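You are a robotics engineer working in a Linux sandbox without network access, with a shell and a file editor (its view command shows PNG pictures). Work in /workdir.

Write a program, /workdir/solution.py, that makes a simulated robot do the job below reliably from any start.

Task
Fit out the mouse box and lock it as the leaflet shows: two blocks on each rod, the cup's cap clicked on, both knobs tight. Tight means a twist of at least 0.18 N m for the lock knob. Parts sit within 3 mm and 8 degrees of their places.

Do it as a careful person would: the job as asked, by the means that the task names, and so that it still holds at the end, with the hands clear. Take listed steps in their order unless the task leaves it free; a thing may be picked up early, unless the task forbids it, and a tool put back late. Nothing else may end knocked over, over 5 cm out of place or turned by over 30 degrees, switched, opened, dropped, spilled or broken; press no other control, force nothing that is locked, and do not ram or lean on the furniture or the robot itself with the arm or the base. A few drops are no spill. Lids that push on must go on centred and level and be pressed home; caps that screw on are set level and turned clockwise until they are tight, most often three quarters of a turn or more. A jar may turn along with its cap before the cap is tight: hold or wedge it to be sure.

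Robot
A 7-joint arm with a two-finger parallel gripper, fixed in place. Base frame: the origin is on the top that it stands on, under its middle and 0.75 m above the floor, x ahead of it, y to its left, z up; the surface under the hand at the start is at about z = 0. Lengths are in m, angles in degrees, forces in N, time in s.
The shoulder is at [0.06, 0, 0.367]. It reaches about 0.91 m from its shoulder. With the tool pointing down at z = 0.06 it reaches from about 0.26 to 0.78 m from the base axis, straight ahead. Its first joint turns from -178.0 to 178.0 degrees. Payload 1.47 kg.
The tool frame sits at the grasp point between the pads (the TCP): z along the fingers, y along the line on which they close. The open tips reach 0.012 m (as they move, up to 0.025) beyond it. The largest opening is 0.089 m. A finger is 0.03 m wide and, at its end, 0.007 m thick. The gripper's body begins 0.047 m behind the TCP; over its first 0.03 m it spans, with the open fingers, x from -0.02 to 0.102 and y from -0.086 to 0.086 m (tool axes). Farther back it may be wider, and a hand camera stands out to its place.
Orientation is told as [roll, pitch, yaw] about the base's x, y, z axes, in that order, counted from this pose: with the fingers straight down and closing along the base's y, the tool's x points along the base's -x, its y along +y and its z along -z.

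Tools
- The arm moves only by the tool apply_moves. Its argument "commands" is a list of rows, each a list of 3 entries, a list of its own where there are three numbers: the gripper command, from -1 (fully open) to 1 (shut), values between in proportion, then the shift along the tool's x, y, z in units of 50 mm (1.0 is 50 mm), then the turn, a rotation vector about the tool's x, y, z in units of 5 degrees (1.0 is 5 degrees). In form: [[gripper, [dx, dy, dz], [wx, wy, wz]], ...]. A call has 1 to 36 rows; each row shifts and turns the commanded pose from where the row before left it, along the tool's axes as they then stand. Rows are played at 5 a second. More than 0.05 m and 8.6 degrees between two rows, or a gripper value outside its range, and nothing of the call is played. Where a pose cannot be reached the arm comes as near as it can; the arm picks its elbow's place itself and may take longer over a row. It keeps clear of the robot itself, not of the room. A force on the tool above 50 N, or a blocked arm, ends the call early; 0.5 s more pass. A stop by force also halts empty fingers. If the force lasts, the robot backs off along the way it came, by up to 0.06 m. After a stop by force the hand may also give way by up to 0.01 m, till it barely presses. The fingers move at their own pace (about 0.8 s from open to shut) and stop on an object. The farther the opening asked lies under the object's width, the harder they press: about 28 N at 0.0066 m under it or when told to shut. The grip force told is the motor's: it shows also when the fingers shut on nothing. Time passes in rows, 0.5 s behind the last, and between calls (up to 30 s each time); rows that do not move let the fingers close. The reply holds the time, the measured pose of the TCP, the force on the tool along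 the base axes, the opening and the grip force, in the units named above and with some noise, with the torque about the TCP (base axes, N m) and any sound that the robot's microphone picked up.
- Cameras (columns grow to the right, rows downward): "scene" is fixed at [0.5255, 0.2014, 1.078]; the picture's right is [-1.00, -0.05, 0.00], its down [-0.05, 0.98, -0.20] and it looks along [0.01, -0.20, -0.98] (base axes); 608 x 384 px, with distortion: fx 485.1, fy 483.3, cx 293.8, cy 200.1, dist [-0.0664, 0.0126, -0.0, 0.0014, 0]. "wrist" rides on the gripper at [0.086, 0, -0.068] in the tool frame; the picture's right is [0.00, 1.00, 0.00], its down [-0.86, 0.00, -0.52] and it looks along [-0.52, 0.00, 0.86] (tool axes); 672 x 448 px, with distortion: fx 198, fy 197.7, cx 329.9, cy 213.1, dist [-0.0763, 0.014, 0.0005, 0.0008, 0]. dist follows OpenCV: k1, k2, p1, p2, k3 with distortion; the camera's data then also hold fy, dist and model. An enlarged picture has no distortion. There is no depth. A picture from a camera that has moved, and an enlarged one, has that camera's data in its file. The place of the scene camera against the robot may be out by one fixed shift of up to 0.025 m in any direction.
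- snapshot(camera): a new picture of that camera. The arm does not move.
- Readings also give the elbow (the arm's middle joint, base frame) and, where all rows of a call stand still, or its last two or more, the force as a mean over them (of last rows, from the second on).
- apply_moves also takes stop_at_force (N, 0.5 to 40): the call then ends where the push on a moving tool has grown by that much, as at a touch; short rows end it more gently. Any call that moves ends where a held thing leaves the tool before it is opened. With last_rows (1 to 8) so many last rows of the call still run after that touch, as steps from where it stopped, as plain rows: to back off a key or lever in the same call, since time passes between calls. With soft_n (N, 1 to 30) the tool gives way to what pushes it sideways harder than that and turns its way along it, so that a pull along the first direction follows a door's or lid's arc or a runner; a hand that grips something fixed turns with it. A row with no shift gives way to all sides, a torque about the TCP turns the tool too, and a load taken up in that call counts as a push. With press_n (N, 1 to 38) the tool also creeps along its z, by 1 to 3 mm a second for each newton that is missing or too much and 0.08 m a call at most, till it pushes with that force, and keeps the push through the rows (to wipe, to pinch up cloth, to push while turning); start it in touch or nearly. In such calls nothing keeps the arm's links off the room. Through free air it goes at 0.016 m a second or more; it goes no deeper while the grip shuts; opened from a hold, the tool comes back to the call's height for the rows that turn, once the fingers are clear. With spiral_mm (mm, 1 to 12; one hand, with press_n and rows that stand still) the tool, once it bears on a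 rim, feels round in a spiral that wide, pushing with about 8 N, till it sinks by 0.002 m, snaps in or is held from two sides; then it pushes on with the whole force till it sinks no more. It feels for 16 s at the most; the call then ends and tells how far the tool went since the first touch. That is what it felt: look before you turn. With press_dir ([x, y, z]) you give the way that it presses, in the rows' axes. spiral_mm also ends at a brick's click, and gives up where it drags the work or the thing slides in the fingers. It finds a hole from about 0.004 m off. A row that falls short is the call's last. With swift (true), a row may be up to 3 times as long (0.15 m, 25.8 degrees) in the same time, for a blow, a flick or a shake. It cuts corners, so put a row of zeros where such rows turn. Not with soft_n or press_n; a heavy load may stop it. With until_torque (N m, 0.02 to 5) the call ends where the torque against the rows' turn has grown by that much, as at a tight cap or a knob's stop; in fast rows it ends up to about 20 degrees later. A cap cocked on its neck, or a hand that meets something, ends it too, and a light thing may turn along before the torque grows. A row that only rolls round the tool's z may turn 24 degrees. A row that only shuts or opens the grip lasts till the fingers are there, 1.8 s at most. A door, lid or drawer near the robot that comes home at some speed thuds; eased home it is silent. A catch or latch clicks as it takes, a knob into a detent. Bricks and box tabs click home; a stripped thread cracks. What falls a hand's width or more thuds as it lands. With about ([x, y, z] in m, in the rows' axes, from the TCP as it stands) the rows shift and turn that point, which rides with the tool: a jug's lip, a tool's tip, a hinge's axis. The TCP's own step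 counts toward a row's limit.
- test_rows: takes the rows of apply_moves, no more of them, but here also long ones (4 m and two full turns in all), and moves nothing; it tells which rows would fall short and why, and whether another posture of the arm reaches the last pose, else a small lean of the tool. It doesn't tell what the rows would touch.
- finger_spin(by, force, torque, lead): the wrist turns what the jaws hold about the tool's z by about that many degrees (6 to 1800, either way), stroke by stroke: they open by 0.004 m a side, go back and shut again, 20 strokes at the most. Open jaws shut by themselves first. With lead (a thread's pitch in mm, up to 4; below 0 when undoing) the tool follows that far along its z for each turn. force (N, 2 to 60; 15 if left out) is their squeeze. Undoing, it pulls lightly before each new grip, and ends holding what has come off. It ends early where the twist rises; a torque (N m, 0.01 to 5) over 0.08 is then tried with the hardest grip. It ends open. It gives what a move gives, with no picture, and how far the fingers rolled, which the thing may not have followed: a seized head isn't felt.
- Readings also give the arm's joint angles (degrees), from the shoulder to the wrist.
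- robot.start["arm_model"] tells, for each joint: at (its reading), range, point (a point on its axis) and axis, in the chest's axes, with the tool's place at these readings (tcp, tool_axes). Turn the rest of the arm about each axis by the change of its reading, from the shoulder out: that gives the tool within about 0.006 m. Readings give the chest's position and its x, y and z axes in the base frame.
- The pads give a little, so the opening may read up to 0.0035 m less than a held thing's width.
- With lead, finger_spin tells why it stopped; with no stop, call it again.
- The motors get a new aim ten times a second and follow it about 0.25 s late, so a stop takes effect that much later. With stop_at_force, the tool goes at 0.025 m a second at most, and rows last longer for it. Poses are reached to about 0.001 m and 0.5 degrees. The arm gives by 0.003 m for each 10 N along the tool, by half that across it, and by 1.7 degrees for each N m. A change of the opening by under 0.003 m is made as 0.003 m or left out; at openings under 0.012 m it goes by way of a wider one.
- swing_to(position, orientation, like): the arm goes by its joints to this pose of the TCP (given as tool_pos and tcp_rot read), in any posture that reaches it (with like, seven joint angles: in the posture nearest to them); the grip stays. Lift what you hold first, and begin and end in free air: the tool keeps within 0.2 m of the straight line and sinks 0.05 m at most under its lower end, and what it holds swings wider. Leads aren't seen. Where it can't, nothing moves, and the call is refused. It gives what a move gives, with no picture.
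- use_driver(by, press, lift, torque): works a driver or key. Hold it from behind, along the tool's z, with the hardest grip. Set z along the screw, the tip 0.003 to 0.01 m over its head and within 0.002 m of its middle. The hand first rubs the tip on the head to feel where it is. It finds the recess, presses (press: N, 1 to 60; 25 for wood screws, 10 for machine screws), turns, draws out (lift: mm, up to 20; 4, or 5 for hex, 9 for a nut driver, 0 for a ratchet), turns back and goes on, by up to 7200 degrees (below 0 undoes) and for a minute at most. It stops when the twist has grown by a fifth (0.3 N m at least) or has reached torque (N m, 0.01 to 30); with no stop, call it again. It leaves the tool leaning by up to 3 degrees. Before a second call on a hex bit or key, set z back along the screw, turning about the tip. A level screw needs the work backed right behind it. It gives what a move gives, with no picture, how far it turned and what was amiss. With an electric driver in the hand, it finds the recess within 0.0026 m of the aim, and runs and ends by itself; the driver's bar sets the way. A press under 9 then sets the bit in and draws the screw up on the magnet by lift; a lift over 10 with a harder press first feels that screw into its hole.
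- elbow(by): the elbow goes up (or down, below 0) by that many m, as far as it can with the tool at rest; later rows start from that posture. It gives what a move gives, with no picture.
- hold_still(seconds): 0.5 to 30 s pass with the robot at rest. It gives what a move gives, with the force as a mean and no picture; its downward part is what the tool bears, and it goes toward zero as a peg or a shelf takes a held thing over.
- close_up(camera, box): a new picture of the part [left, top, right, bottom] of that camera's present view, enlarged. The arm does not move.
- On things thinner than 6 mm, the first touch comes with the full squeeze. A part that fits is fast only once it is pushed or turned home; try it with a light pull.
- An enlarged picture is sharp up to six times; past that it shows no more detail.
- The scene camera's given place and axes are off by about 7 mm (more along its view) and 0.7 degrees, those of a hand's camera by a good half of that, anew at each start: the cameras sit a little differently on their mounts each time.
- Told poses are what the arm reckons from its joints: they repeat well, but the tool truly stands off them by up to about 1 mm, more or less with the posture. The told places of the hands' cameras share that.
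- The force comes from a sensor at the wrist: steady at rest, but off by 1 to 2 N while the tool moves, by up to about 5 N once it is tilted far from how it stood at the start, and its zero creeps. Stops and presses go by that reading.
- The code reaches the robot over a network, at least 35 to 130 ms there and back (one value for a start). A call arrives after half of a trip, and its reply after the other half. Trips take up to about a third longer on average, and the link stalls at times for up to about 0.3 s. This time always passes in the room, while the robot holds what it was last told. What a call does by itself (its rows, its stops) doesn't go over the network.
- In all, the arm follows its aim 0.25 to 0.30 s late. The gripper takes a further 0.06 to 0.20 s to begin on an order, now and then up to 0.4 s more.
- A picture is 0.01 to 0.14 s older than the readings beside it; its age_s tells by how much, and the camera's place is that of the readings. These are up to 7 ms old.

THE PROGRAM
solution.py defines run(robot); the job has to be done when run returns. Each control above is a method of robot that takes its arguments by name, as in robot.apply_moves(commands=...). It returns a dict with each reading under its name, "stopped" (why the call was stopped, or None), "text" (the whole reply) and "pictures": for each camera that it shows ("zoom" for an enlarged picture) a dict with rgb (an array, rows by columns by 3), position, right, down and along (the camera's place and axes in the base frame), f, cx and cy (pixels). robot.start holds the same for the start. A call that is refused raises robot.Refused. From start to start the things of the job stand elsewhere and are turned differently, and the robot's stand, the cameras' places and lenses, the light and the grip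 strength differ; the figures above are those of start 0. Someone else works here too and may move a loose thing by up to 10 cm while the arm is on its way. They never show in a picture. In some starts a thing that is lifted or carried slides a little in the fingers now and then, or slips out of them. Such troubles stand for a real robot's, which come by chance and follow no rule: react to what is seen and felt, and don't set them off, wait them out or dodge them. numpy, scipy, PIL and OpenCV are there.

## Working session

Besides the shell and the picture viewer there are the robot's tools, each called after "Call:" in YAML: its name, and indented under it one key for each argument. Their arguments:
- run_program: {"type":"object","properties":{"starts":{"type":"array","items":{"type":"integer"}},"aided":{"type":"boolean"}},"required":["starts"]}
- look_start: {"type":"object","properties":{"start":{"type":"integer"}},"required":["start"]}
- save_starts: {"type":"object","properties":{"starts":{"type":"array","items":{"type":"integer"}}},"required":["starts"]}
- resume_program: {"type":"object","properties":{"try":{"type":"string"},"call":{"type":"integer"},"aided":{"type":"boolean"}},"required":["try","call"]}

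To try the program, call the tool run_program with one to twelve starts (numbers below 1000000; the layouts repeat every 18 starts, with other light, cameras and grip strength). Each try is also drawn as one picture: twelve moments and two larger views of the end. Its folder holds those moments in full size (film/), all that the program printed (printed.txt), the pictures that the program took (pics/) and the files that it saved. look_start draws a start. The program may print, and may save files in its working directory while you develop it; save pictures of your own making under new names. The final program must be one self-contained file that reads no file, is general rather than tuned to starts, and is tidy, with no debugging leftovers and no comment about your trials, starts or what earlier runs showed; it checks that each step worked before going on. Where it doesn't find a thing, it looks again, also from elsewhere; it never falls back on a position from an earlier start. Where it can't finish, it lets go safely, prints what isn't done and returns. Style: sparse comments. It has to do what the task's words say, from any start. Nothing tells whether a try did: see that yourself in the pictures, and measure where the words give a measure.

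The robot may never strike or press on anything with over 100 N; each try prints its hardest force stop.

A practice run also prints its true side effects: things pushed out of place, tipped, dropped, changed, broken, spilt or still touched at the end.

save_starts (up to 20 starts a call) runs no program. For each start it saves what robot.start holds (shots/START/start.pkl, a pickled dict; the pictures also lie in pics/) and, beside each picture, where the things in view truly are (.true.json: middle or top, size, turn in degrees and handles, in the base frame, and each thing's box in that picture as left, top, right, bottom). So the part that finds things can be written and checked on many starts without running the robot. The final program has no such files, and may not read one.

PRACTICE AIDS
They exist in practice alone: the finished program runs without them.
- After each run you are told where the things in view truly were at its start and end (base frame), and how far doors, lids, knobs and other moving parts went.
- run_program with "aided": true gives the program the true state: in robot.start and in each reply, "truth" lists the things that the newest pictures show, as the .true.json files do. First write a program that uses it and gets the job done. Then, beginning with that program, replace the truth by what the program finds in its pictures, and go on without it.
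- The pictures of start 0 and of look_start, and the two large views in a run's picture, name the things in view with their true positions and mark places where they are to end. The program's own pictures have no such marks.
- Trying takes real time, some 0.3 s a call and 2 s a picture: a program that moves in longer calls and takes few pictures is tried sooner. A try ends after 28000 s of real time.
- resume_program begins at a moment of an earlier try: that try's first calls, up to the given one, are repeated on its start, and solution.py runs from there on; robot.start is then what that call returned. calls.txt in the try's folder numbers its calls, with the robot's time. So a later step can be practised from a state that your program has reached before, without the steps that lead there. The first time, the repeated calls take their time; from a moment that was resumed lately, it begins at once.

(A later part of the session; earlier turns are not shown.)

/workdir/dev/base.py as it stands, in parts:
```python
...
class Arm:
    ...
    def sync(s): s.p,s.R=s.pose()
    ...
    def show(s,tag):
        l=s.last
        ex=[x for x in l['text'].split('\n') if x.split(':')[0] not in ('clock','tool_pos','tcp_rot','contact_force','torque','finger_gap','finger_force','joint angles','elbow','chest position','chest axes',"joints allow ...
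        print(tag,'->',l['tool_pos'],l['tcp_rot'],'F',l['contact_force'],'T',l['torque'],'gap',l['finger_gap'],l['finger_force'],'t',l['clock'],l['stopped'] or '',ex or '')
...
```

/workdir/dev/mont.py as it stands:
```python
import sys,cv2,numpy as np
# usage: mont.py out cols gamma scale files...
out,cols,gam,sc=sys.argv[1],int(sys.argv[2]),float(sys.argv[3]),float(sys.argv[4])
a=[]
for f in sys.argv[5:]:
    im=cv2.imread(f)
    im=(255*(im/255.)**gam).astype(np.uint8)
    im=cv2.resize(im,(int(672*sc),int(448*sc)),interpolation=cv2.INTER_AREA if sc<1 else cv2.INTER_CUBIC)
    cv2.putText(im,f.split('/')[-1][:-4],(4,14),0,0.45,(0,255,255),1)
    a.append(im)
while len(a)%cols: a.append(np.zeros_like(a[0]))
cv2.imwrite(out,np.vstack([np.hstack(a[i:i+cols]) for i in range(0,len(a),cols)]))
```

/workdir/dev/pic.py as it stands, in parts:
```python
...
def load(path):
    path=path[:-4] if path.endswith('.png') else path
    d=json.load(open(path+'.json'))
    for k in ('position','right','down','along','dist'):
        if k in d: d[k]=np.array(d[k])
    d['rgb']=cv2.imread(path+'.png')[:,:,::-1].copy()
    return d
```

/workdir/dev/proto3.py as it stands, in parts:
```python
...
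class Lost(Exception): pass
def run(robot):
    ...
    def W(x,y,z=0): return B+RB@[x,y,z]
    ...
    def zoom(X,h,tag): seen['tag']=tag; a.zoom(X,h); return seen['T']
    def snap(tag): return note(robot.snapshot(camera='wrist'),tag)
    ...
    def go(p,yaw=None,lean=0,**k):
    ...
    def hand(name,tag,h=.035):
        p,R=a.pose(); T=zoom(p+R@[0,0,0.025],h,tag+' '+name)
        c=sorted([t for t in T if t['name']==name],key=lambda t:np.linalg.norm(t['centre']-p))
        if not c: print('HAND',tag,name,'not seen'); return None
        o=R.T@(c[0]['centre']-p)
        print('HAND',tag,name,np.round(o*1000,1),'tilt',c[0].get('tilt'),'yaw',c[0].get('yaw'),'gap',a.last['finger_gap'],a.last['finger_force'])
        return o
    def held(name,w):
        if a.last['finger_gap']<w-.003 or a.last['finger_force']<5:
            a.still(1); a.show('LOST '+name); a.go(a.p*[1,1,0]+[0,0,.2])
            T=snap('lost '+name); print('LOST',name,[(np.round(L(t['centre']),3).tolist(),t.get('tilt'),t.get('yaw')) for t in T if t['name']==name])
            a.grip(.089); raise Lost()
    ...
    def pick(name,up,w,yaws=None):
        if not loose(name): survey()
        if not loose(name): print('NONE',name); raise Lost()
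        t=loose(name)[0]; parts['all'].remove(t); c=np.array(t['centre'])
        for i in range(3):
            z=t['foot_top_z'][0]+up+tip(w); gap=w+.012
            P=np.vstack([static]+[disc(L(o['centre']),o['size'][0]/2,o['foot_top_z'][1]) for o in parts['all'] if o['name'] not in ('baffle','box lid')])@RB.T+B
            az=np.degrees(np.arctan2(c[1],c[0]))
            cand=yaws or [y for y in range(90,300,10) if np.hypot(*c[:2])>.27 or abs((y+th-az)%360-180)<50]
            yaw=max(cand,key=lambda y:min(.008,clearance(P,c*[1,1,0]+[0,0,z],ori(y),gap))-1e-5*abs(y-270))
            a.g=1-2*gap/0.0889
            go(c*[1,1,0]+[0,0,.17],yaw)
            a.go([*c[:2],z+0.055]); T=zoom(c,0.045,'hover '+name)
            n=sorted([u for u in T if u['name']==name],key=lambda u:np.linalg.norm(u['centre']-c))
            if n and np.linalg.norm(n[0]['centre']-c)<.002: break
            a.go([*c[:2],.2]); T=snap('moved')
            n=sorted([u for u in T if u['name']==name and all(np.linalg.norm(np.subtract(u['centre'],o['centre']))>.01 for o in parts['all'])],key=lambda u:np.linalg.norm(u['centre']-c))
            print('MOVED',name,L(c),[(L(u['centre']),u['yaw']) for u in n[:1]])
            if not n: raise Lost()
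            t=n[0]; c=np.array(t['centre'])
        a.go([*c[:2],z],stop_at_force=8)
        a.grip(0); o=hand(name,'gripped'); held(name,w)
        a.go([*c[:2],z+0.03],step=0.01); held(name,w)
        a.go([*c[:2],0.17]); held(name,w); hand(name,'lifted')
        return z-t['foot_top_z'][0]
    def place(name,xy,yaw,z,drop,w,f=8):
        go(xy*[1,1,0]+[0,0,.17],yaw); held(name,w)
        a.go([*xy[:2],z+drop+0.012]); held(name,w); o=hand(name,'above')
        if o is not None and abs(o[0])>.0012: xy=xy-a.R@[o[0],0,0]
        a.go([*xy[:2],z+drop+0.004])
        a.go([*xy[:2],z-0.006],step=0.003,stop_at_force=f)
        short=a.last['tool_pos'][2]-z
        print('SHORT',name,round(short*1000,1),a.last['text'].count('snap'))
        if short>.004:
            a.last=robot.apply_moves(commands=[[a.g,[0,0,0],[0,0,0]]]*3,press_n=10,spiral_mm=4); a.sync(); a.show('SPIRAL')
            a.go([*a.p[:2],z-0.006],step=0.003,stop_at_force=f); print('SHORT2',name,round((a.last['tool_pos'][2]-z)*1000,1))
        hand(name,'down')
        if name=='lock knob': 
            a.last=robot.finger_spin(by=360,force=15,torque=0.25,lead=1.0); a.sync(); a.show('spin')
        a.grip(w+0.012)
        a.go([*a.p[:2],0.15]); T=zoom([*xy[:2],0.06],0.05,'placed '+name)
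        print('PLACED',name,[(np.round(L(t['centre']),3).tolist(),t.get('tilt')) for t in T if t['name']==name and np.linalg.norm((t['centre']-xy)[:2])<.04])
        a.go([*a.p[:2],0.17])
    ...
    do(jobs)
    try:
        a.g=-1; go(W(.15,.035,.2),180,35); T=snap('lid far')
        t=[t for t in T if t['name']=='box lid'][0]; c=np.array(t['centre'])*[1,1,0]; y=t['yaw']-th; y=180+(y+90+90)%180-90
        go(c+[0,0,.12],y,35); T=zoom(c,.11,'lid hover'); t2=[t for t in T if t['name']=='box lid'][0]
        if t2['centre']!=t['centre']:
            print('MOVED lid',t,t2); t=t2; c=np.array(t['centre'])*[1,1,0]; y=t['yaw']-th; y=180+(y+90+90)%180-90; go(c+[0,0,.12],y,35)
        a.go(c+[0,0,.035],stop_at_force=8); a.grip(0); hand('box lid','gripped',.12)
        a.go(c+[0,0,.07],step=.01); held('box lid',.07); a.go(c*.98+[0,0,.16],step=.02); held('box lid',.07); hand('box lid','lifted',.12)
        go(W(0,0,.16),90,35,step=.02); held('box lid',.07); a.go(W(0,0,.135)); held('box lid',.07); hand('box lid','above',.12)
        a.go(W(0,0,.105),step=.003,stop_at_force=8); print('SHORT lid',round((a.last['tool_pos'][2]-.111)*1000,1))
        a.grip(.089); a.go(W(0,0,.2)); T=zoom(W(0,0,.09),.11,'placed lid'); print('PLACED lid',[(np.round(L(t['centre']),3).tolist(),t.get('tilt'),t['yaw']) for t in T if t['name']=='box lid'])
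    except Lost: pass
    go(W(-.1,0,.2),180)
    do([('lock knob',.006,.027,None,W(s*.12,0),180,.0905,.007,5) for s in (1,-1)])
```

Call:
run_program:
  starts: [0,1]
  aided: true

```text
start 0: the program ran to its end; ended at 391 s after 277 calls; force stops 0; side effects: none; picture: runs/010_start0/film.png
truly, at the start (base frame, m): baffle middle [0.627, 0.015, 0.03], turned 180.0 degrees; bait rod middle [0.38, -0.21, 0.029], turned 180.0 degrees; bait block middle [0.383, -0.065, 0.013], turned -35.0 degrees; bait block middle [0.706, -0.02, 0.013], turned -45.0 degrees; baffle middle [0.503, 0.015, 0.03], turned 180.0 degrees; bait rod middle [0.325, -0.21, 0.029], turned 180.0 degrees; bait block middle [0.418, 0.026, 0.013], turned 166.0 degrees; bait block middle [0.311, -0.127, 0.013], turned 98.0 degrees; lure cup middle [0.574, 0.067, 0.018], turned 99.0 degrees; box lid middle [0.844, -0.048, 0.017], turned 80.0 degrees; lock knob middle [0.216, -0.174, 0.014], turned -108.0 degrees; lock knob middle [0.216, -0.103, 0.014], turned 19.0 degrees; vented cap middle [0.279, -0.052, 0.01], turned -100.0 degrees; leaflet middle [0.325, -0.37, 0.133], turned 180.0 degrees; blue cold water paddle middle [0.648, -0.45, 0.2], turned to -0.0 degrees (shut 0.0, open 20.0); mouse box middle [0.565, -0.135, 0.051], turned 180.0 degrees
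truly, at the end (base frame, m): box lid middle [0.565, -0.135, 0.093], turned 0.0 degrees; lock knob middle [0.685, -0.135, 0.098], turned 151.0 degrees; lock knob middle [0.445, -0.135, 0.098], turned 1.0 degrees; mouse box middle [0.565, -0.135, 0.051], turned -180.0 degrees; mouse box kit board middle [0.565, -0.09, 0.01], turned 180.0 degrees; leaflet middle [0.325, -0.37, 0.133], turned 180.0 degrees; old toothbrush middle [0.09, -0.18, 0.008], turned -176.0 degrees
truly, parts that move: blue cold water paddle turns from 0 (shut) to 20 (open) degrees: -0 at the start, -0 to -0 on the way, -0 at the end; spray bottle trigger turns from 0 (shut) to 20 (open) degrees: -0 at the start, -0 to -0 on the way, -0 at the end
ap 0.0272 27.8 t 349.5  
go [ 0.445  -0.135   0.1403] -> [0.4449, -0.1359, 0.1401] [-0.1, -0.3, -179.7] F [0.3, -0.3, 0.2] T [0.04, 0.06, 0.0] gap 0.0272 27.8 t 350.3  
HAND above lock knob [ 0.2 -0.9 23.1] tilt 6 yaw 2.0 gap 0.0272 27.8
go [ 0.445  -0.135   0.1323] -> [0.4452, -0.1361, 0.1326] [-0.1, -0.3, -179.8] F [0.4, -0.1, 0.4] T [0.01, 0.08, 0.0] gap 0.0272 27.5 t 351.2  
go [ 0.445  -0.135   0.1153] -> [0.4449, -0.1364, 0.128] [-0.1, -0.2, -179.8] F [0.5, 0.0, 0.1] T [0.0, 0.09, 0.0] gap 0.0272 27.5 t 352.5 stopped in row 4: the force on the tool changed by as much as was asked; the commanded pose now lies on the row's line, as far along as the tool got ["stopped in row 4: the force on the tool changed by as much as was asked; the commanded pose now lies on the row's line, as far along as the tool got"]
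SHORT lock knob 6.7 0
SPIRAL -> [0.4442, -0.1363, 0.1224] [0.1, 0.0, -179.6] F [0.6, -0.2, 0.7] T [0.01, 0.09, -0.01] gap 0.0272 27.3 t 358.7 stopped in row 3: it sank and bears again, or is held from two sides; the commanded pose is now the measured one ['mean force: [1.07, 0.69, 7.8]', 'the tool went since the first touch: [-0.0008, 0.0002, -0.0048]', 'stopped in row 3: it sank and bears again, or is held from two sides; the commanded pose is now the measured one']
go [ 0.4442 -0.1363  0.1153] -> [0.4442, -0.1362, 0.1224] [0.2, 0.0, -179.6] F [0.6, 0.0, 0.9] T [-0.04, 0.07, 0.0] gap 0.0272 27.6 t 359.8 stopped in row 2: the force on the tool changed by as much as was asked; the commanded pose now lies on the row's line, as far along as the tool got ["stopped in row 2: the force on the tool changed by as much as was asked; the commanded pose now lies on the row's line, as far along as the tool got"]
SHORT2 lock knob 1.1
HAND down lock knob [ 0.8 -1.3 23.4] tilt 0 yaw 2.0 gap 0.0272 27.6
spin -> [0.4445, -0.1363, 0.1219] [-0.1, 0.4, -179.7] F [0.5, 0.0, 0.0] T [-0.01, 0.09, 0.0] gap 0.0412 0.1 t 387.7  ['mean force: [0.4, 0.09, 0.26]', 'fingers rolled: 360.0', 'strokes: 4']
grip 0.039 -> [0.4446, -0.1364, 0.1218] [-0.1, 0.4, -179.7] F [0.4, -0.1, 0.1] T [0.02, 0.07, 0.0] gap 0.0384 0.0 t 389.2  ['mean force: [0.4, 0.06, 0.21]']
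go [ 0.4445 -0.1363  0.15  ] -> [0.4437, -0.1364, 0.1501] [0.0, 0.5, -179.7] F [0.3, -0.1, 0.2] T [0.02, 0.07, -0.01] gap 0.0384 0.0 t 390.0  
PLACED lock knob [([-0.12, 0.0, 0.098], 0)]
go [ 0.4445 -0.1363  0.17  ] -> [0.444, -0.136, 0.1698] [-0.1, 0.5, -179.7] F [0.3, 0.1, 0.5] T [-0.02, 0.04, 0.0] gap 0.0384 0.0 t 390.9

start 1: the program ran to its end; ended at 383 s after 268 calls; force stops 0; side effects: none; picture: runs/010_start1/film.png
truly, at the start (base frame, m): baffle middle [0.433, 0.454, 0.03], turned -135.0 degrees; bait rod middle [0.417, 0.12, 0.029], turned -135.0 degrees; bait block middle [0.359, 0.17, 0.013], turned -153.0 degrees; bait block middle [0.283, 0.269, 0.013], turned 38.0 degrees; baffle middle [0.345, 0.366, 0.03], turned -135.0 degrees; bait rod middle [0.378, 0.081, 0.029], turned -135.0 degrees; bait block middle [0.327, 0.122, 0.013], turned -135.0 degrees; bait block middle [0.3, 0.214, 0.013], turned 172.0 degrees; lure cup middle [0.238, 0.324, 0.018], turned -14.0 degrees; box lid middle [0.65, 0.509, 0.017], turned -45.0 degrees; lock knob middle [0.283, 0.078, 0.014], turned -135.0 degrees; lock knob middle [0.222, 0.089, 0.014], turned -77.0 degrees; vented cap middle [0.212, 0.219, 0.01], turned -135.0 degrees; leaflet middle [0.491, -0.032, 0.133], turned -135.0 degrees; old toothbrush middle [0.191, -0.064, 0.008], turned -131.0 degrees; mouse box middle [0.495, 0.304, 0.051], turned -135.0 degrees
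truly, at the end (base frame, m): box lid middle [0.496, 0.304, 0.093], turned -135.0 degrees; lock knob middle [0.58, 0.389, 0.098], turned 135.0 degrees; lock knob middle [0.41, 0.219, 0.098], turned -104.0 degrees; mouse box middle [0.495, 0.304, 0.051], turned -135.0 degrees; mouse box kit board middle [0.463, 0.336, 0.01], turned -135.0 degrees; leaflet middle [0.491, -0.032, 0.133], turned -135.0 degrees; old toothbrush middle [0.191, -0.064, 0.008], turned -131.0 degrees
truly, parts that move: red hot water paddle turns from 0 (shut) to 20 (open) degrees: -0 at the start, -0 to -0 on the way, -0 at the end
p 0.0277 28.0 t 337.1  
go [0.4102 0.2191 0.1403] -> [0.4107, 0.2186, 0.1406] [0.0, -0.4, -134.7] F [-0.1, -0.1, -0.6] T [0.0, -0.02, 0.01] gap 0.0277 27.5 t 337.9  
HAND above lock knob [ 0.6  1.3 22.6] tilt 0 yaw -98.0 gap 0.0277 27.5
go [0.4102 0.2191 0.1323] -> [0.4108, 0.2184, 0.1333] [-0.1, -0.3, -134.7] F [0.0, 0.0, -0.3] T [0.01, 0.0, 0.01] gap 0.0277 27.8 t 338.8  
go [0.4102 0.2191 0.1153] -> [0.41, 0.2185, 0.1269] [-0.1, -0.3, -134.7] F [-0.6, 0.0, -0.2] T [-0.01, -0.03, 0.02] gap 0.0277 27.9 t 340.2 stopped in row 4: the force on the tool changed by as much as was asked; the commanded pose now lies on the row's line, as far along as the tool got ["stopped in row 4: the force on the tool changed by as much as was asked; the commanded pose now lies on the row's line, as far along as the tool got"]
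SHORT lock knob 5.6 0
SPIRAL -> [0.4093, 0.2184, 0.1215] [-0.5, 0.7, -134.6] F [0.0, 0.6, -0.4] T [0.03, 0.01, 0.02] gap 0.0274 27.6 t 349.6 stopped in row 3: it sank and bears again, or is held from two sides; the commanded pose is now the measured one ['mean force: [-0.99, 0.92, 7.35]', 'the tool went since the first touch: [-0.0008, -0.0003, -0.0051]', 'stopped in row 3: it sank and bears again, or is held from two sides; the commanded pose is now the measured one']
go [0.4093 0.2184 0.1153] -> [0.4094, 0.2185, 0.1215] [-0.5, 0.7, -134.6] F [0.0, 0.2, -0.3] T [-0.01, 0.01, 0.03] gap 0.0274 27.9 t 350.7 stopped in row 3: the force on the tool changed by as much as was asked; the commanded pose now lies on the row's line, as far along as the tool got ["stopped in row 3: the force on the tool changed by as much as was asked; the commanded pose now lies on the row's line, as far along as the tool got"]
SHORT2 lock knob 0.2
HAND down lock knob [ 0.5  0.3 22.5] tilt 0 yaw -103.0 gap 0.0274 27.9
spin -> [0.4097, 0.2185, 0.1208] [-0.8, 0.4, -135.0] F [0.1, 0.1, -0.3] T [-0.03, 0.01, 0.01] gap 0.041 0.1 t 379.2  ['mean force: [-0.03, 0.13, -0.21]', 'fingers rolled: 360.0', 'strokes: 4']
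grip 0.039 -> [0.4097, 0.2184, 0.1208] [-0.8, 0.4, -135.0] F [0.0, 0.1, -0.2] T [-0.02, -0.01, 0.0] gap 0.0385 0.0 t 380.6  ['mean force: [0.0, 0.07, -0.24]']
go [0.4097 0.2185 0.15  ] -> [0.4098, 0.2185, 0.1495] [-0.7, 0.4, -135.0] F [-0.2, 0.0, -0.6] T [0.0, -0.03, 0.0] gap 0.0385 0.0 t 381.5  
PLACED lock knob [([-0.12, 0.0, 0.098], 0)]
go [0.4097 0.2185 0.17  ] -> [0.4095, 0.2189, 0.1699] [-0.8, 0.5, -135.0] F [0.2, -0.3, -0.6] T [0.04, 0.02, 0.0] gap 0.0385 0.0 t 382.5
```

```bash
cd /workdir; ls runs/010_start0 | head; for s in 0 1; do echo == $s; grep -E "^(HAND|LOST|MOVED|SHORT|PLACED|NONE|SPIRAL|elbow|\[)" runs/010_start$s/printed.txt | cut -c1-110 | grep -v "HAND down\|HAND gripped" | sed 's/bait //; s/lock //; s/yaw.*gap/gap/' | paste -sd'|' | fold -w 3000; done
```

```text
calls.txt
film
film.png
log.json
pics
printed.txt
solution.py
== 0
elbow -> [0.4647, -0.0848, 0.3193] [0.0, -0.1, 179.9] F [-0.3, -0.1, 0.5] T [0.01, -0.04, 0.0] gap 0.0888 0.1 |[8.9, -10.6, -19.6, 129.0, -4.1, 61.1, -8.4]|HAND lifted baffle [-0.6 -0.9 30.7] tilt 0 gap 0.004 25.8|HAND above baffle [ 0.3 -1.2 31.1] tilt 0 gap 0.004 25.8|SHORT baffle 45.5 0|SPIRAL -> [0.629, -0.1241, 0.086] [0.2, -0.3, -178.9] F [0.6, 2.8, 8.3] T [0.08, 0.19, -0.53] gap 0.0044 25.5 |SHORT2 baffle -1.1|PLACED baffle [([0.064, 0.012, 0.056], 0)]|HAND lifted baffle [ 1.2 -1.5 29.2] tilt 0 gap 0.004 25.9|HAND above baffle [ 1.5 -1.  29.7] tilt 0 gap 0.004 25.3|SHORT baffle -2.0 0|PLACED baffle [([-0.064, 0.012, 0.056], 0)]|HAND lifted rod [-0.4  0.9 29.8] tilt 0 gap 0.006 26.7|HAND above rod [ 0.9 -0.1 31.9] tilt 0 gap 0.006 27.2|SHORT rod -0.5 0|PLACED rod [([0.065, -0.03, 0.055], 0)]|HAND lifted rod [-0.1 -0.1 31.8] tilt 0 gap 0.006 26.6|HAND above rod [ 0.8  0.4 31.7] tilt 0 gap 0.006 26.9|SHORT rod -0.2 0|PLACED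 rod [([-0.065, -0.03, 0.055], 0)]|HAND lifted b[-0.4 -0.  19.6] tilt 0 gap 0.0276 27.5|HAND above b[-0.2 -0.  19.9] tilt 0 gap 0.0276 28.2|SHORT b-1.0 0|PLACED b[([0.066, -0.029, 0.051], 0)]|HAND lifted b[-0.1  1.  20.3] tilt 0 gap 0.028 28.3|HAND above b[-0.2 -0.4 21.6] tilt 0 gap 0.028 28.1|SHORT b0.6 0|PLACED b[([-0.065, -0.031, 0.051], 0)]|HAND lifted b[ 0.7 -0.7 21. ] tilt 0 gap 0.028 27.8|HAND above b[ 0.3  0.5 20.3] tilt 0 gap 0.028 27.4|SHORT b-0.3 0|PLACED b[([0.066, -0.029, 0.051], 0), ([0.066, -0.029, 0.067], 0)]|HAND lifted b[ 0.5  0.4 20.6] tilt 0 gap 0.0276 27.6|HAND above b[ 0.8 -0.  20.9] tilt 0 gap 0.0276 27.6|SHORT b-0.4 0|PLACED b[([-0.065, -0.031, 0.051], 0), ([-0.064, -0.03, 0.067], 0)]|HAND lifted lure cup [-0.7 -0.  21.7] tilt 0 gap 0.0336 27.2|HAND above lure cup [-1.3 -0.1 22. ] tilt 0 gap 0.0336 27.8|SHORT lure cup -0.7 0|PLACED lure cup [([0.0, -0.035, 0.044], 0)]|HAND lifted vented cap [-2.2 -0.2 21.4] tilt 1 gap 0.04 27.2|HAND above vented cap [-0.6  0.1 21.1] tilt 1 gap 0.04 27.9|SHORT vented cap 0.5 0|PLACED vented cap [([0.001, -0.036, 0.056], 0)]|HAND lifted box lid [-9.1 -1.  15.3] tilt 0 gap 0.07 27.4|HAND above box lid [-9.1 -0.2 15.5] tilt 0 gap 0.07 27.9|SHORT lid 0.3|PLACED lid [([0.0, 0.0, 0.093], 0, 0.0)]|HAND lifted knob [-1.   0.8 23.2] tilt 4 gap 0.0284 28.0|HAND above knob [-1.6 -1.2 24.8] tilt 2 gap 0.0272 27.5|SHORT knob 2.1 0|PLACED knob [([0.12, 0.0, 0.098], 0)]|HAND lifted knob [ 1.3 -0.6 23. ] tilt 6 gap 0.0272 27.7|HAND above knob [ 0.2 -0.9 23.1] tilt 6 gap 0.0272 27.8|SHORT knob 6.7 0|SPIRAL -> [0.4442, -0.1363, 0.1224] [0.1, 0.0, -179.6] F [0.6, -0.2, 0.7] T [0.01, 0.09, -0.01] gap 0.0272 27.|SHORT2 knob 1.1|PLACED knob [([-0.12, 0.0, 0.098], 0)]
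== 1
elbow -> [0.3897, 0.2685, 0.3199] [0.2, -0.2, -135.0] F [0.0, -0.2, -0.4] T [0.03, -0.01, 0.0] gap 0.0889 0.0 |[72.9, -9.2, -32.1, 126.6, -5.8, 61.5, -1.2]|HAND lifted baffle [-0.5  1.2 30.2] tilt 0 gap 0.004 25.3|HAND above baffle [-0.7  0.2 31.3] tilt 0 gap 0.004 25.6|SHORT baffle -1.3 0|PLACED baffle [([0.064, 0.012, 0.056], 0)]|HAND lifted baffle [ 0.8  0.8 31.1] tilt 0 gap 0.004 25.8|HAND above baffle [-0.5  0.4 31. ] tilt 0 gap 0.004 26.1|SHORT baffle -0.9 0|PLACED baffle [([-0.065, 0.011, 0.056], 0)]|HAND lifted rod [ 0.6 -0.4 30.8] tilt 0 gap 0.0061 27.2|HAND above rod [ 0.5 -0.2 32.4] tilt 0 gap 0.0061 26.9|SHORT rod -0.5 0|PLACED rod [([0.065, -0.03, 0.055], 0)]|HAND lifted rod [ 1.7  0.1 29.4] tilt 0 gap 0.0061 26.4|LOST rod -> [0.4711, 0.2368, 0.1696] [0.1, 0.0, -44.9] F [-0.6, -0.6, -0.2] T [0.08, -0.1, 0.0] gap 0.0 2|LOST rod [([0.065, -0.03, 0.055], 0, -135.0), ([-0.076, -0.001, 0.034], 90, 136.0)]|HAND lifted b[ 1.4  0.4 20. ] tilt 0 gap 0.0281 28.0|LOST b-> [0.5288, 0.3018, 0.1695] [0.0, -0.2, -69.7] F [-0.4, -0.3, -0.7] T [0.03, -0.07, 0.0] gap 0|LOST b[([0.001, -0.037, 0.039], 0, -68.0), ([-0.175, 0.125, 0.013], 0, 38.0), ([-0.247, -0.01, 0.013|HAND lifted b[-0.6 -0.  19.9] tilt 1 gap 0.0277 27.8|HAND above b[ 0.  -0.5 20. ] tilt 1 gap 0.0277 28.0|SHORT b-0.5 0|PLACED b[([-0.065, -0.031, 0.051], 0)]|HAND lifted b[-1.1 -0.1 21. ] tilt 0 gap 0.0266 27.7|HAND above b[-1.2 -0.9 20.8] tilt 0 gap 0.0266 27.9|SHORT b-6.6 0|PLACED b[([0.065, -0.03, 0.051], 0)]|HAND lifted b[-0.4 -0.5 19.7] tilt 0 gap 0.0277 27.8|HAND above b[-0.6 -0.7 20. ] tilt 0 gap 0.0277 27.9|SHORT b-1.0 0|PLACED b[([-0.065, -0.031, 0.051], 0), ([-0.066, -0.031, 0.067], 0)]|HAND lifted lure cup [ 0.2  0.4 22.4] tilt 0 gap 0.0328 27.4|HAND above lure cup [ 0.3 -1.5 23. ] tilt 0 gap 0.0328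 27.4|SHORT lure cup 16.0 0|SPIRAL -> [0.5227, 0.2806, 0.0823] [0.3, 0.1, -45.7] F [-1.0, 1.5, 6.8] T [0.08, -0.08, -0.01] gap 0.0328 27.2|SHORT2 lure cup 15.9|PLACED lure cup [([-0.0, -0.037, 0.06], 0)]|HAND lifted vented cap [ 0.8 -0.4 20.2] tilt 1 gap 0.0396 27.8|HAND above vented cap [ 0.4 -0.8 20.1] tilt 2 gap 0.0396 28.1|SHORT vented cap 2.9 0|PLACED vented cap [([0.004, -0.036, 0.071], 0)]|HAND lifted box lid [-10.2   1.   14.5] tilt 0 gap 0.0698 27.7|HAND above box lid [-10.4   0.   14.5] tilt 0 gap 0.0698 27.9|SHORT lid -0.1|PLACED lid [([0.001, -0.001, 0.093], 0, -135.0)]|HAND lifted knob [-0.2  0.  24.1] tilt 1 gap 0.0266 20.8|HAND above knob [-1.   0.8 24.9] tilt 0 gap 0.0266 27.7|SHORT knob 2.5 0|PLACED knob [([0.12, 0.0, 0.098], 0)]|HAND lifted knob [ 1.   0.1 22.9] tilt 0 gap 0.0277 27.7|HAND above knob [ 0.6  1.3 22.6] tilt 0 gap 0.0277 27.5|SHORT knob 5.6 0|SPIRAL -> [0.4093, 0.2184, 0.1215] [-0.5, 0.7, -134.6] F [0.0, 0.6, -0.4] T [0.03, 0.01, 0.02] gap 0.0274 27.6|SHORT2 knob 0.2|PLACED knob [([-0.12, 0.0, 0.098], 0)]
```

```bash
cd /workdir; grep -B4 -A1 "^LOST bait [a-z]* ->" runs/010_start1/printed.txt | cut -c1-420; grep -B7 "HAND lifted lock knob" runs/010_start0/printed.txt | cut -c1-170 | head -8; python3 - <<'E'
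import json,glob
L=json.load(open('runs/010_start1/log.json'))
F=sorted(f for f in glob.glob('runs/010_start1/pics/*.png') if '/000_' not in f)
print(len(L),len(F))
print(' '.join(f for l,f in zip(L,F) if l['tag'].startswith('lost')))
import os
sel=[f for l,f in zip(L,F) if l['tag'].startswith('lost') or l['tag'] in('overview','survey','calib')]
os.system('python3 dev/mont.py dev/out/a.png 3 0.7 0.9 '+' '.join(sel[:1]+sel[1:2]+sel[3:5]+sel[6:]))
E
ls -la --time-style=full-iso runs/010_start*/printed.txt runs/010_start*/pics/000_scene.png
```

```text
go [0.378  0.081  0.0907] -> [0.3793, 0.0802, 0.0903] [0.1, -0.1, -44.9] F [-0.3, -0.2, -0.6] T [0.02, -0.04, 0.0] gap 0.0061 27.1 t 104.0  
go [0.378 0.081 0.17 ] -> [0.3791, 0.0797, 0.1694] [0.1, 0.0, -44.8] F [-0.6, -0.2, -1.1] T [0.01, -0.08, 0.0] gap 0.0061 26.4 t 105.1  
HAND lifted bait rod [ 1.7  0.1 29.4] tilt 0 yaw -135.0 gap 0.0061 26.4
go [0.4703 0.2368 0.17  ] -> [0.471, 0.2368, 0.1697] [0.1, 0.0, -44.8] F [-0.4, -0.4, 0.0] T [0.05, -0.07, 0.0] gap 0.0 22.6 t 107.1 stopped in row 5: the held thing left the tool; the commanded pose is now the measured one ['heard: thud', 'stopped in row 5: the held thing left the tool; the commanded pose is now the measured one']
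LOST bait rod -> [0.4711, 0.2368, 0.1696] [0.1, 0.0, -44.9] F [-0.6, -0.6, -0.2] T [0.08, -0.1, 0.0] gap 0.0 22.7 t 108.7  ['mean force: [-0.51, -0.49, -0.08]']
go [0.471  0.2368 0.2   ] -> [0.4704, 0.2361, 0.1997] [0.2, -0.1, -44.8] F [-0.8, -0.5, -1.0] T [0.07, -0.13, 0.0] gap 0.0 22.9 t 109.5  
--
go [0.359  0.17   0.0638] -> [0.3585, 0.1696, 0.0638] [0.1, 0.2, 164.8] F [-0.7, -0.2, -0.5] T [0.02, -0.11, 0.0] gap 0.0281 28.3 t 123.2  
go [0.359 0.17  0.17 ] -> [0.3587, 0.1698, 0.17] [0.0, 0.1, 164.9] F [-0.2, -0.1, -0.4] T [0.01, -0.04, 0.0] gap 0.0281 28.0 t 124.7  
HAND lifted bait block [ 1.4  0.4 20. ] tilt 0 yaw -153.0 gap 0.0281 28.0
go [0.5622 0.3287 0.17  ] -> [0.529, 0.3019, 0.1693] [0.0, -0.2, -69.7] F [-0.5, -0.3, -0.7] T [0.03, -0.08, -0.01] gap 0.0 22.5 t 128.7 stopped in row 16: the held thing left the tool; the commanded pose is now the measured one ['heard: thud', 'stopped in row 16: the held thing left the tool; the commanded pose is now the measured one']
LOST bait block -> [0.5288, 0.3018, 0.1695] [0.0, -0.2, -69.7] F [-0.4, -0.3, -0.7] T [0.03, -0.07, 0.0] gap 0.0 22.4 t 130.2  ['mean force: [-0.3, -0.15, -0.68]']
go [0.529  0.3019 0.2   ] -> [0.5281, 0.3015, 0.1988] [0.0, -0.2, -69.7] F [-0.1, -0.1, -0.1] T [0.02, -0.02, 0.01] gap 0.0 22.8 t 131.1  
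go [ 0.216 -0.174  0.17 ] -> [0.2153, -0.173, 0.1718] [-0.1, 0.0, -90.0] F [0.3, -0.4, 0.3] T [0.05, 0.06, 0.0] gap 0.0396 0.1 t 291.5  
go [ 0.216  -0.174   0.0908] -> [0.2152, -0.1734, 0.0931] [-0.5, 0.3, -90.0] F [0.8, -0.4, -0.2] T [0.05, 0.12, 0.01] gap 0.0396 0.1 t 292.5  
go [ 0.216  -0.174   0.0358] -> [0.2148, -0.1733, 0.0377] [-0.4, 0.2, -90.1] F [0.3, 0.1, 0.2] T [-0.01, 0.05, 0.0] gap 0.0396 0.1 t 295.5  
grip 0 -> [0.2148, -0.1733, 0.0376] [-0.4, 0.2, -90.1] F [0.2, -0.1, 0.2] T [0.01, 0.03, -0.01] gap 0.0284 27.7 t 296.7  ['mean force: [0.37, -0.07, 0.14]']
HAND gripped lock knob [-0.8  0.4 23.6] tilt 4 yaw -109.0 gap 0.0284 27.7
go [ 0.216  -0.174   0.0658] -> [0.2149, -0.1727, 0.0676] [-0.4, 0.2, -90.1] F [0.3, -0.3, 0.3] T [0.03, 0.05, -0.01] gap 0.0284 28.0 t 298.0  
go [ 0.216 -0.174  0.17 ] -> [0.2154, -0.173, 0.1722] [-0.4, 0.1, -90.1] F [0.1, 0.3, 0.0] T [-0.06, 0.03, -0.01] gap 0.0284 28.0 t 299.2  
HAND lifted lock knob [-1.   0.8 23.2] tilt 4 yaw -109.0 gap 0.0284 28.0
82 82
runs/010_start1/pics/111_wrist.png runs/010_start1/pics/129_wrist.png
-rw-r--r-- 1 agent agent 279385 1970-01-01 00:00:00.000000000 +0000 runs/010_start0/pics/000_scene.png
-rw-r--r-- 1 agent agent  35793 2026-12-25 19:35:04.722402829 +0000 runs/010_start0/printed.txt
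-rw-r--r-- 1 agent agent 368004 1970-01-01 00:00:00.000000000 +0000 runs/010_start1/pics/000_scene.png
-rw-r--r-- 1 agent agent  34489 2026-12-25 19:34:59.196454025 +0000 runs/010_start1/printed.txt
```

View /workdir/dev/out/a.png

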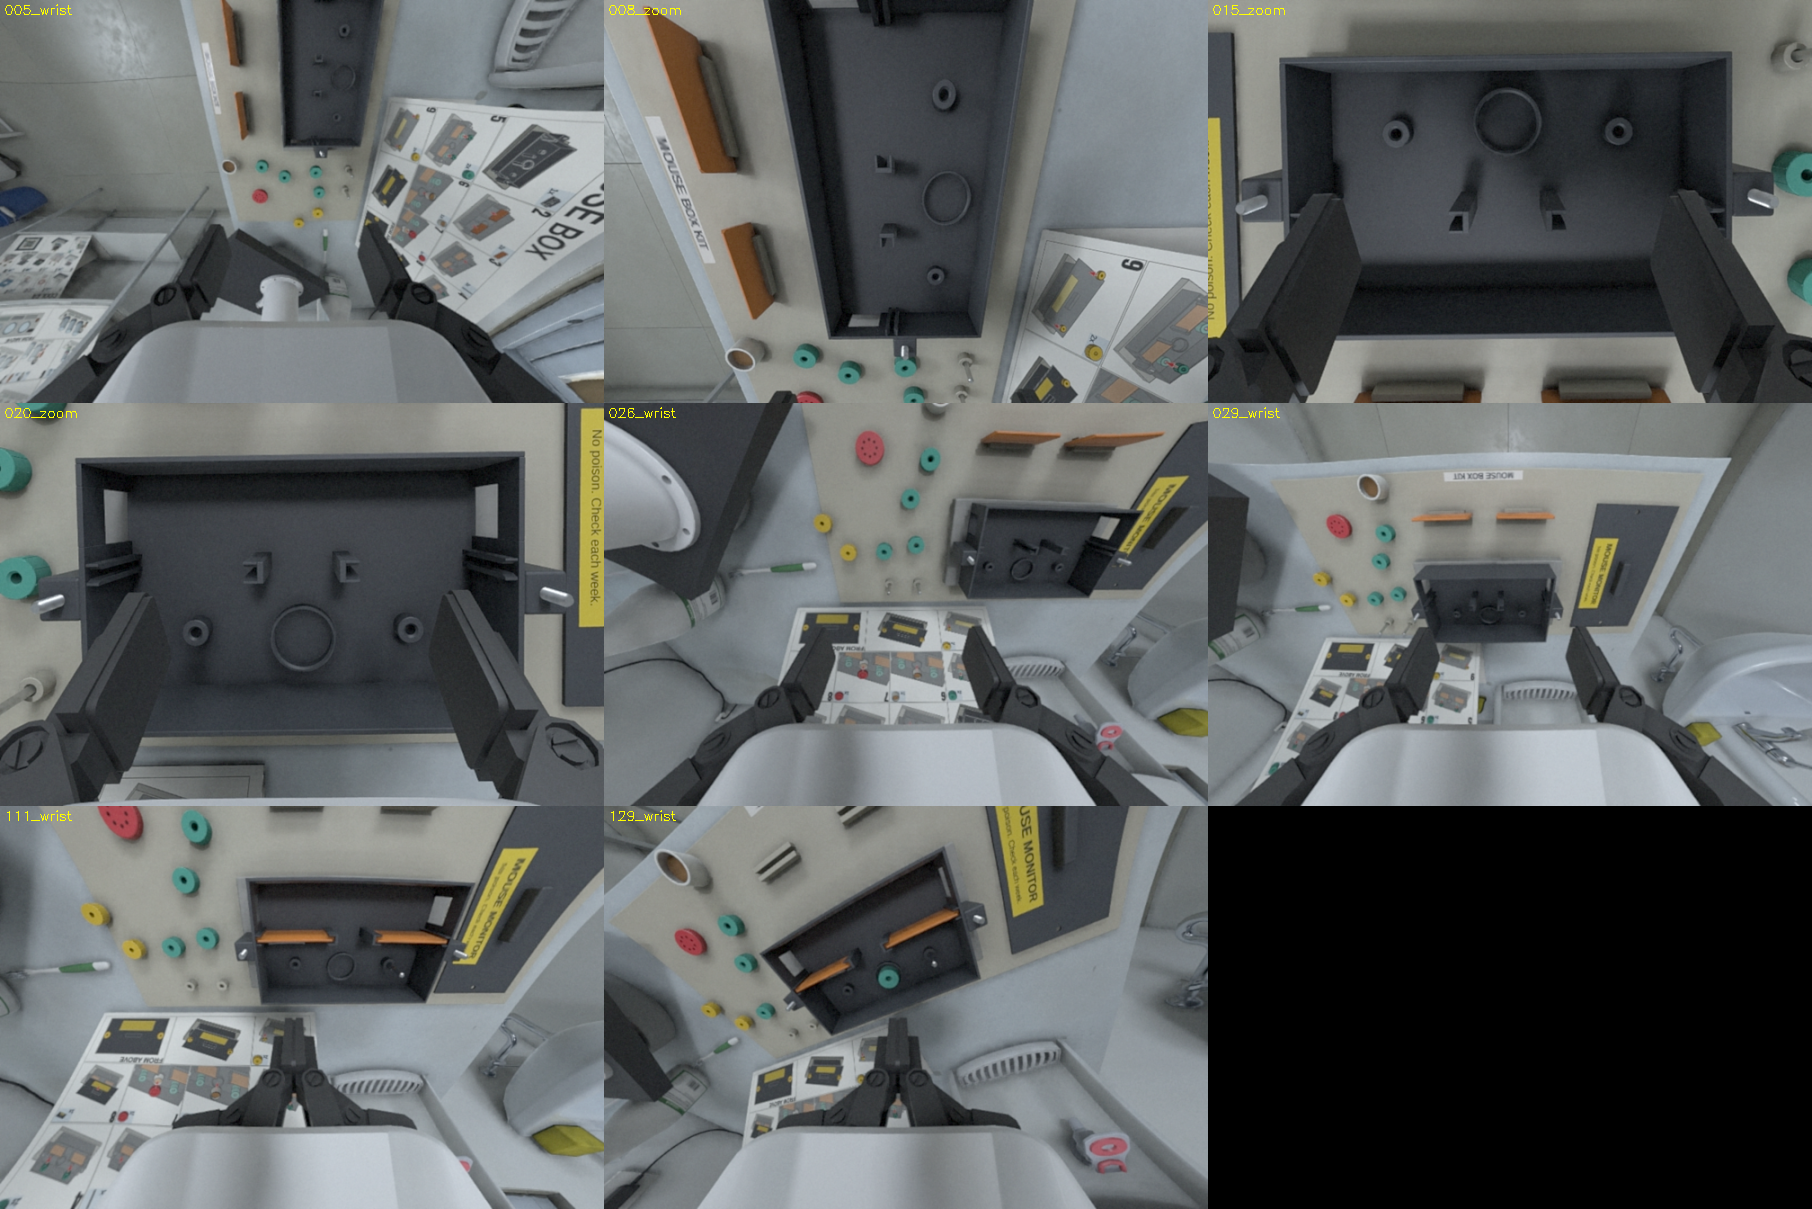

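```bash
cd /workdir; python3 - <<'E'
s=open('dev/proto3.py').read()
s=s.replace("a.go([*c[:2],0.17]); held(name,w); hand(name,'lifted')","a.go([*c[:2],z+0.1]); held(name,w); hand(name,'lifted')")
s=s.replace("go(xy*[1,1,0]+[0,0,.17],yaw); held(name,w)","go(xy*[1,1,0]+[0,0,max(a.p[2],z+drop+.012)],yaw); held(name,w)")
s=s.replace("go(W(0,0,.16),90,35,step=.02)","go(W(0,0,.14),90 if abs((t['yaw']-th+90+180)%360-180)<90 else 270,35,step=.02)").replace("c*.98+[0,0,.16]","c*.98+[0,0,.14]")
s=s.replace("T=snap('lost '+name);","T=snap('lost '+name); p=a.p.copy(); go(p*[1,1,0]+[0,0,.16]+RB@[.086,0,0]*-1,180); T=T+zoom(p*[1,1,0]+[0,0,.03],.09,'lost2 '+name); print('AT',L(p));")
s=s.replace("print('LOST',name,[(np.round(L(t['centre']),3).tolist(),t.get('tilt'),t.get('yaw')) for t in T if t['name']==name])","print('LOST',name,{(*np.round(L(t['centre']),3).tolist(),t.get('tilt'),t.get('yaw')-th) for t in T if t['name']==name})")
s=s.replace("a.last=robot.finger_spin(by=360,force=15,torque=0.25,lead=1.0); a.sync(); a.show('spin')","pass")
open('dev/proto3.py','w').write(s)
E
cat dev/base.py dev/proto3.py > solution.py
```

```text
(no output)
```

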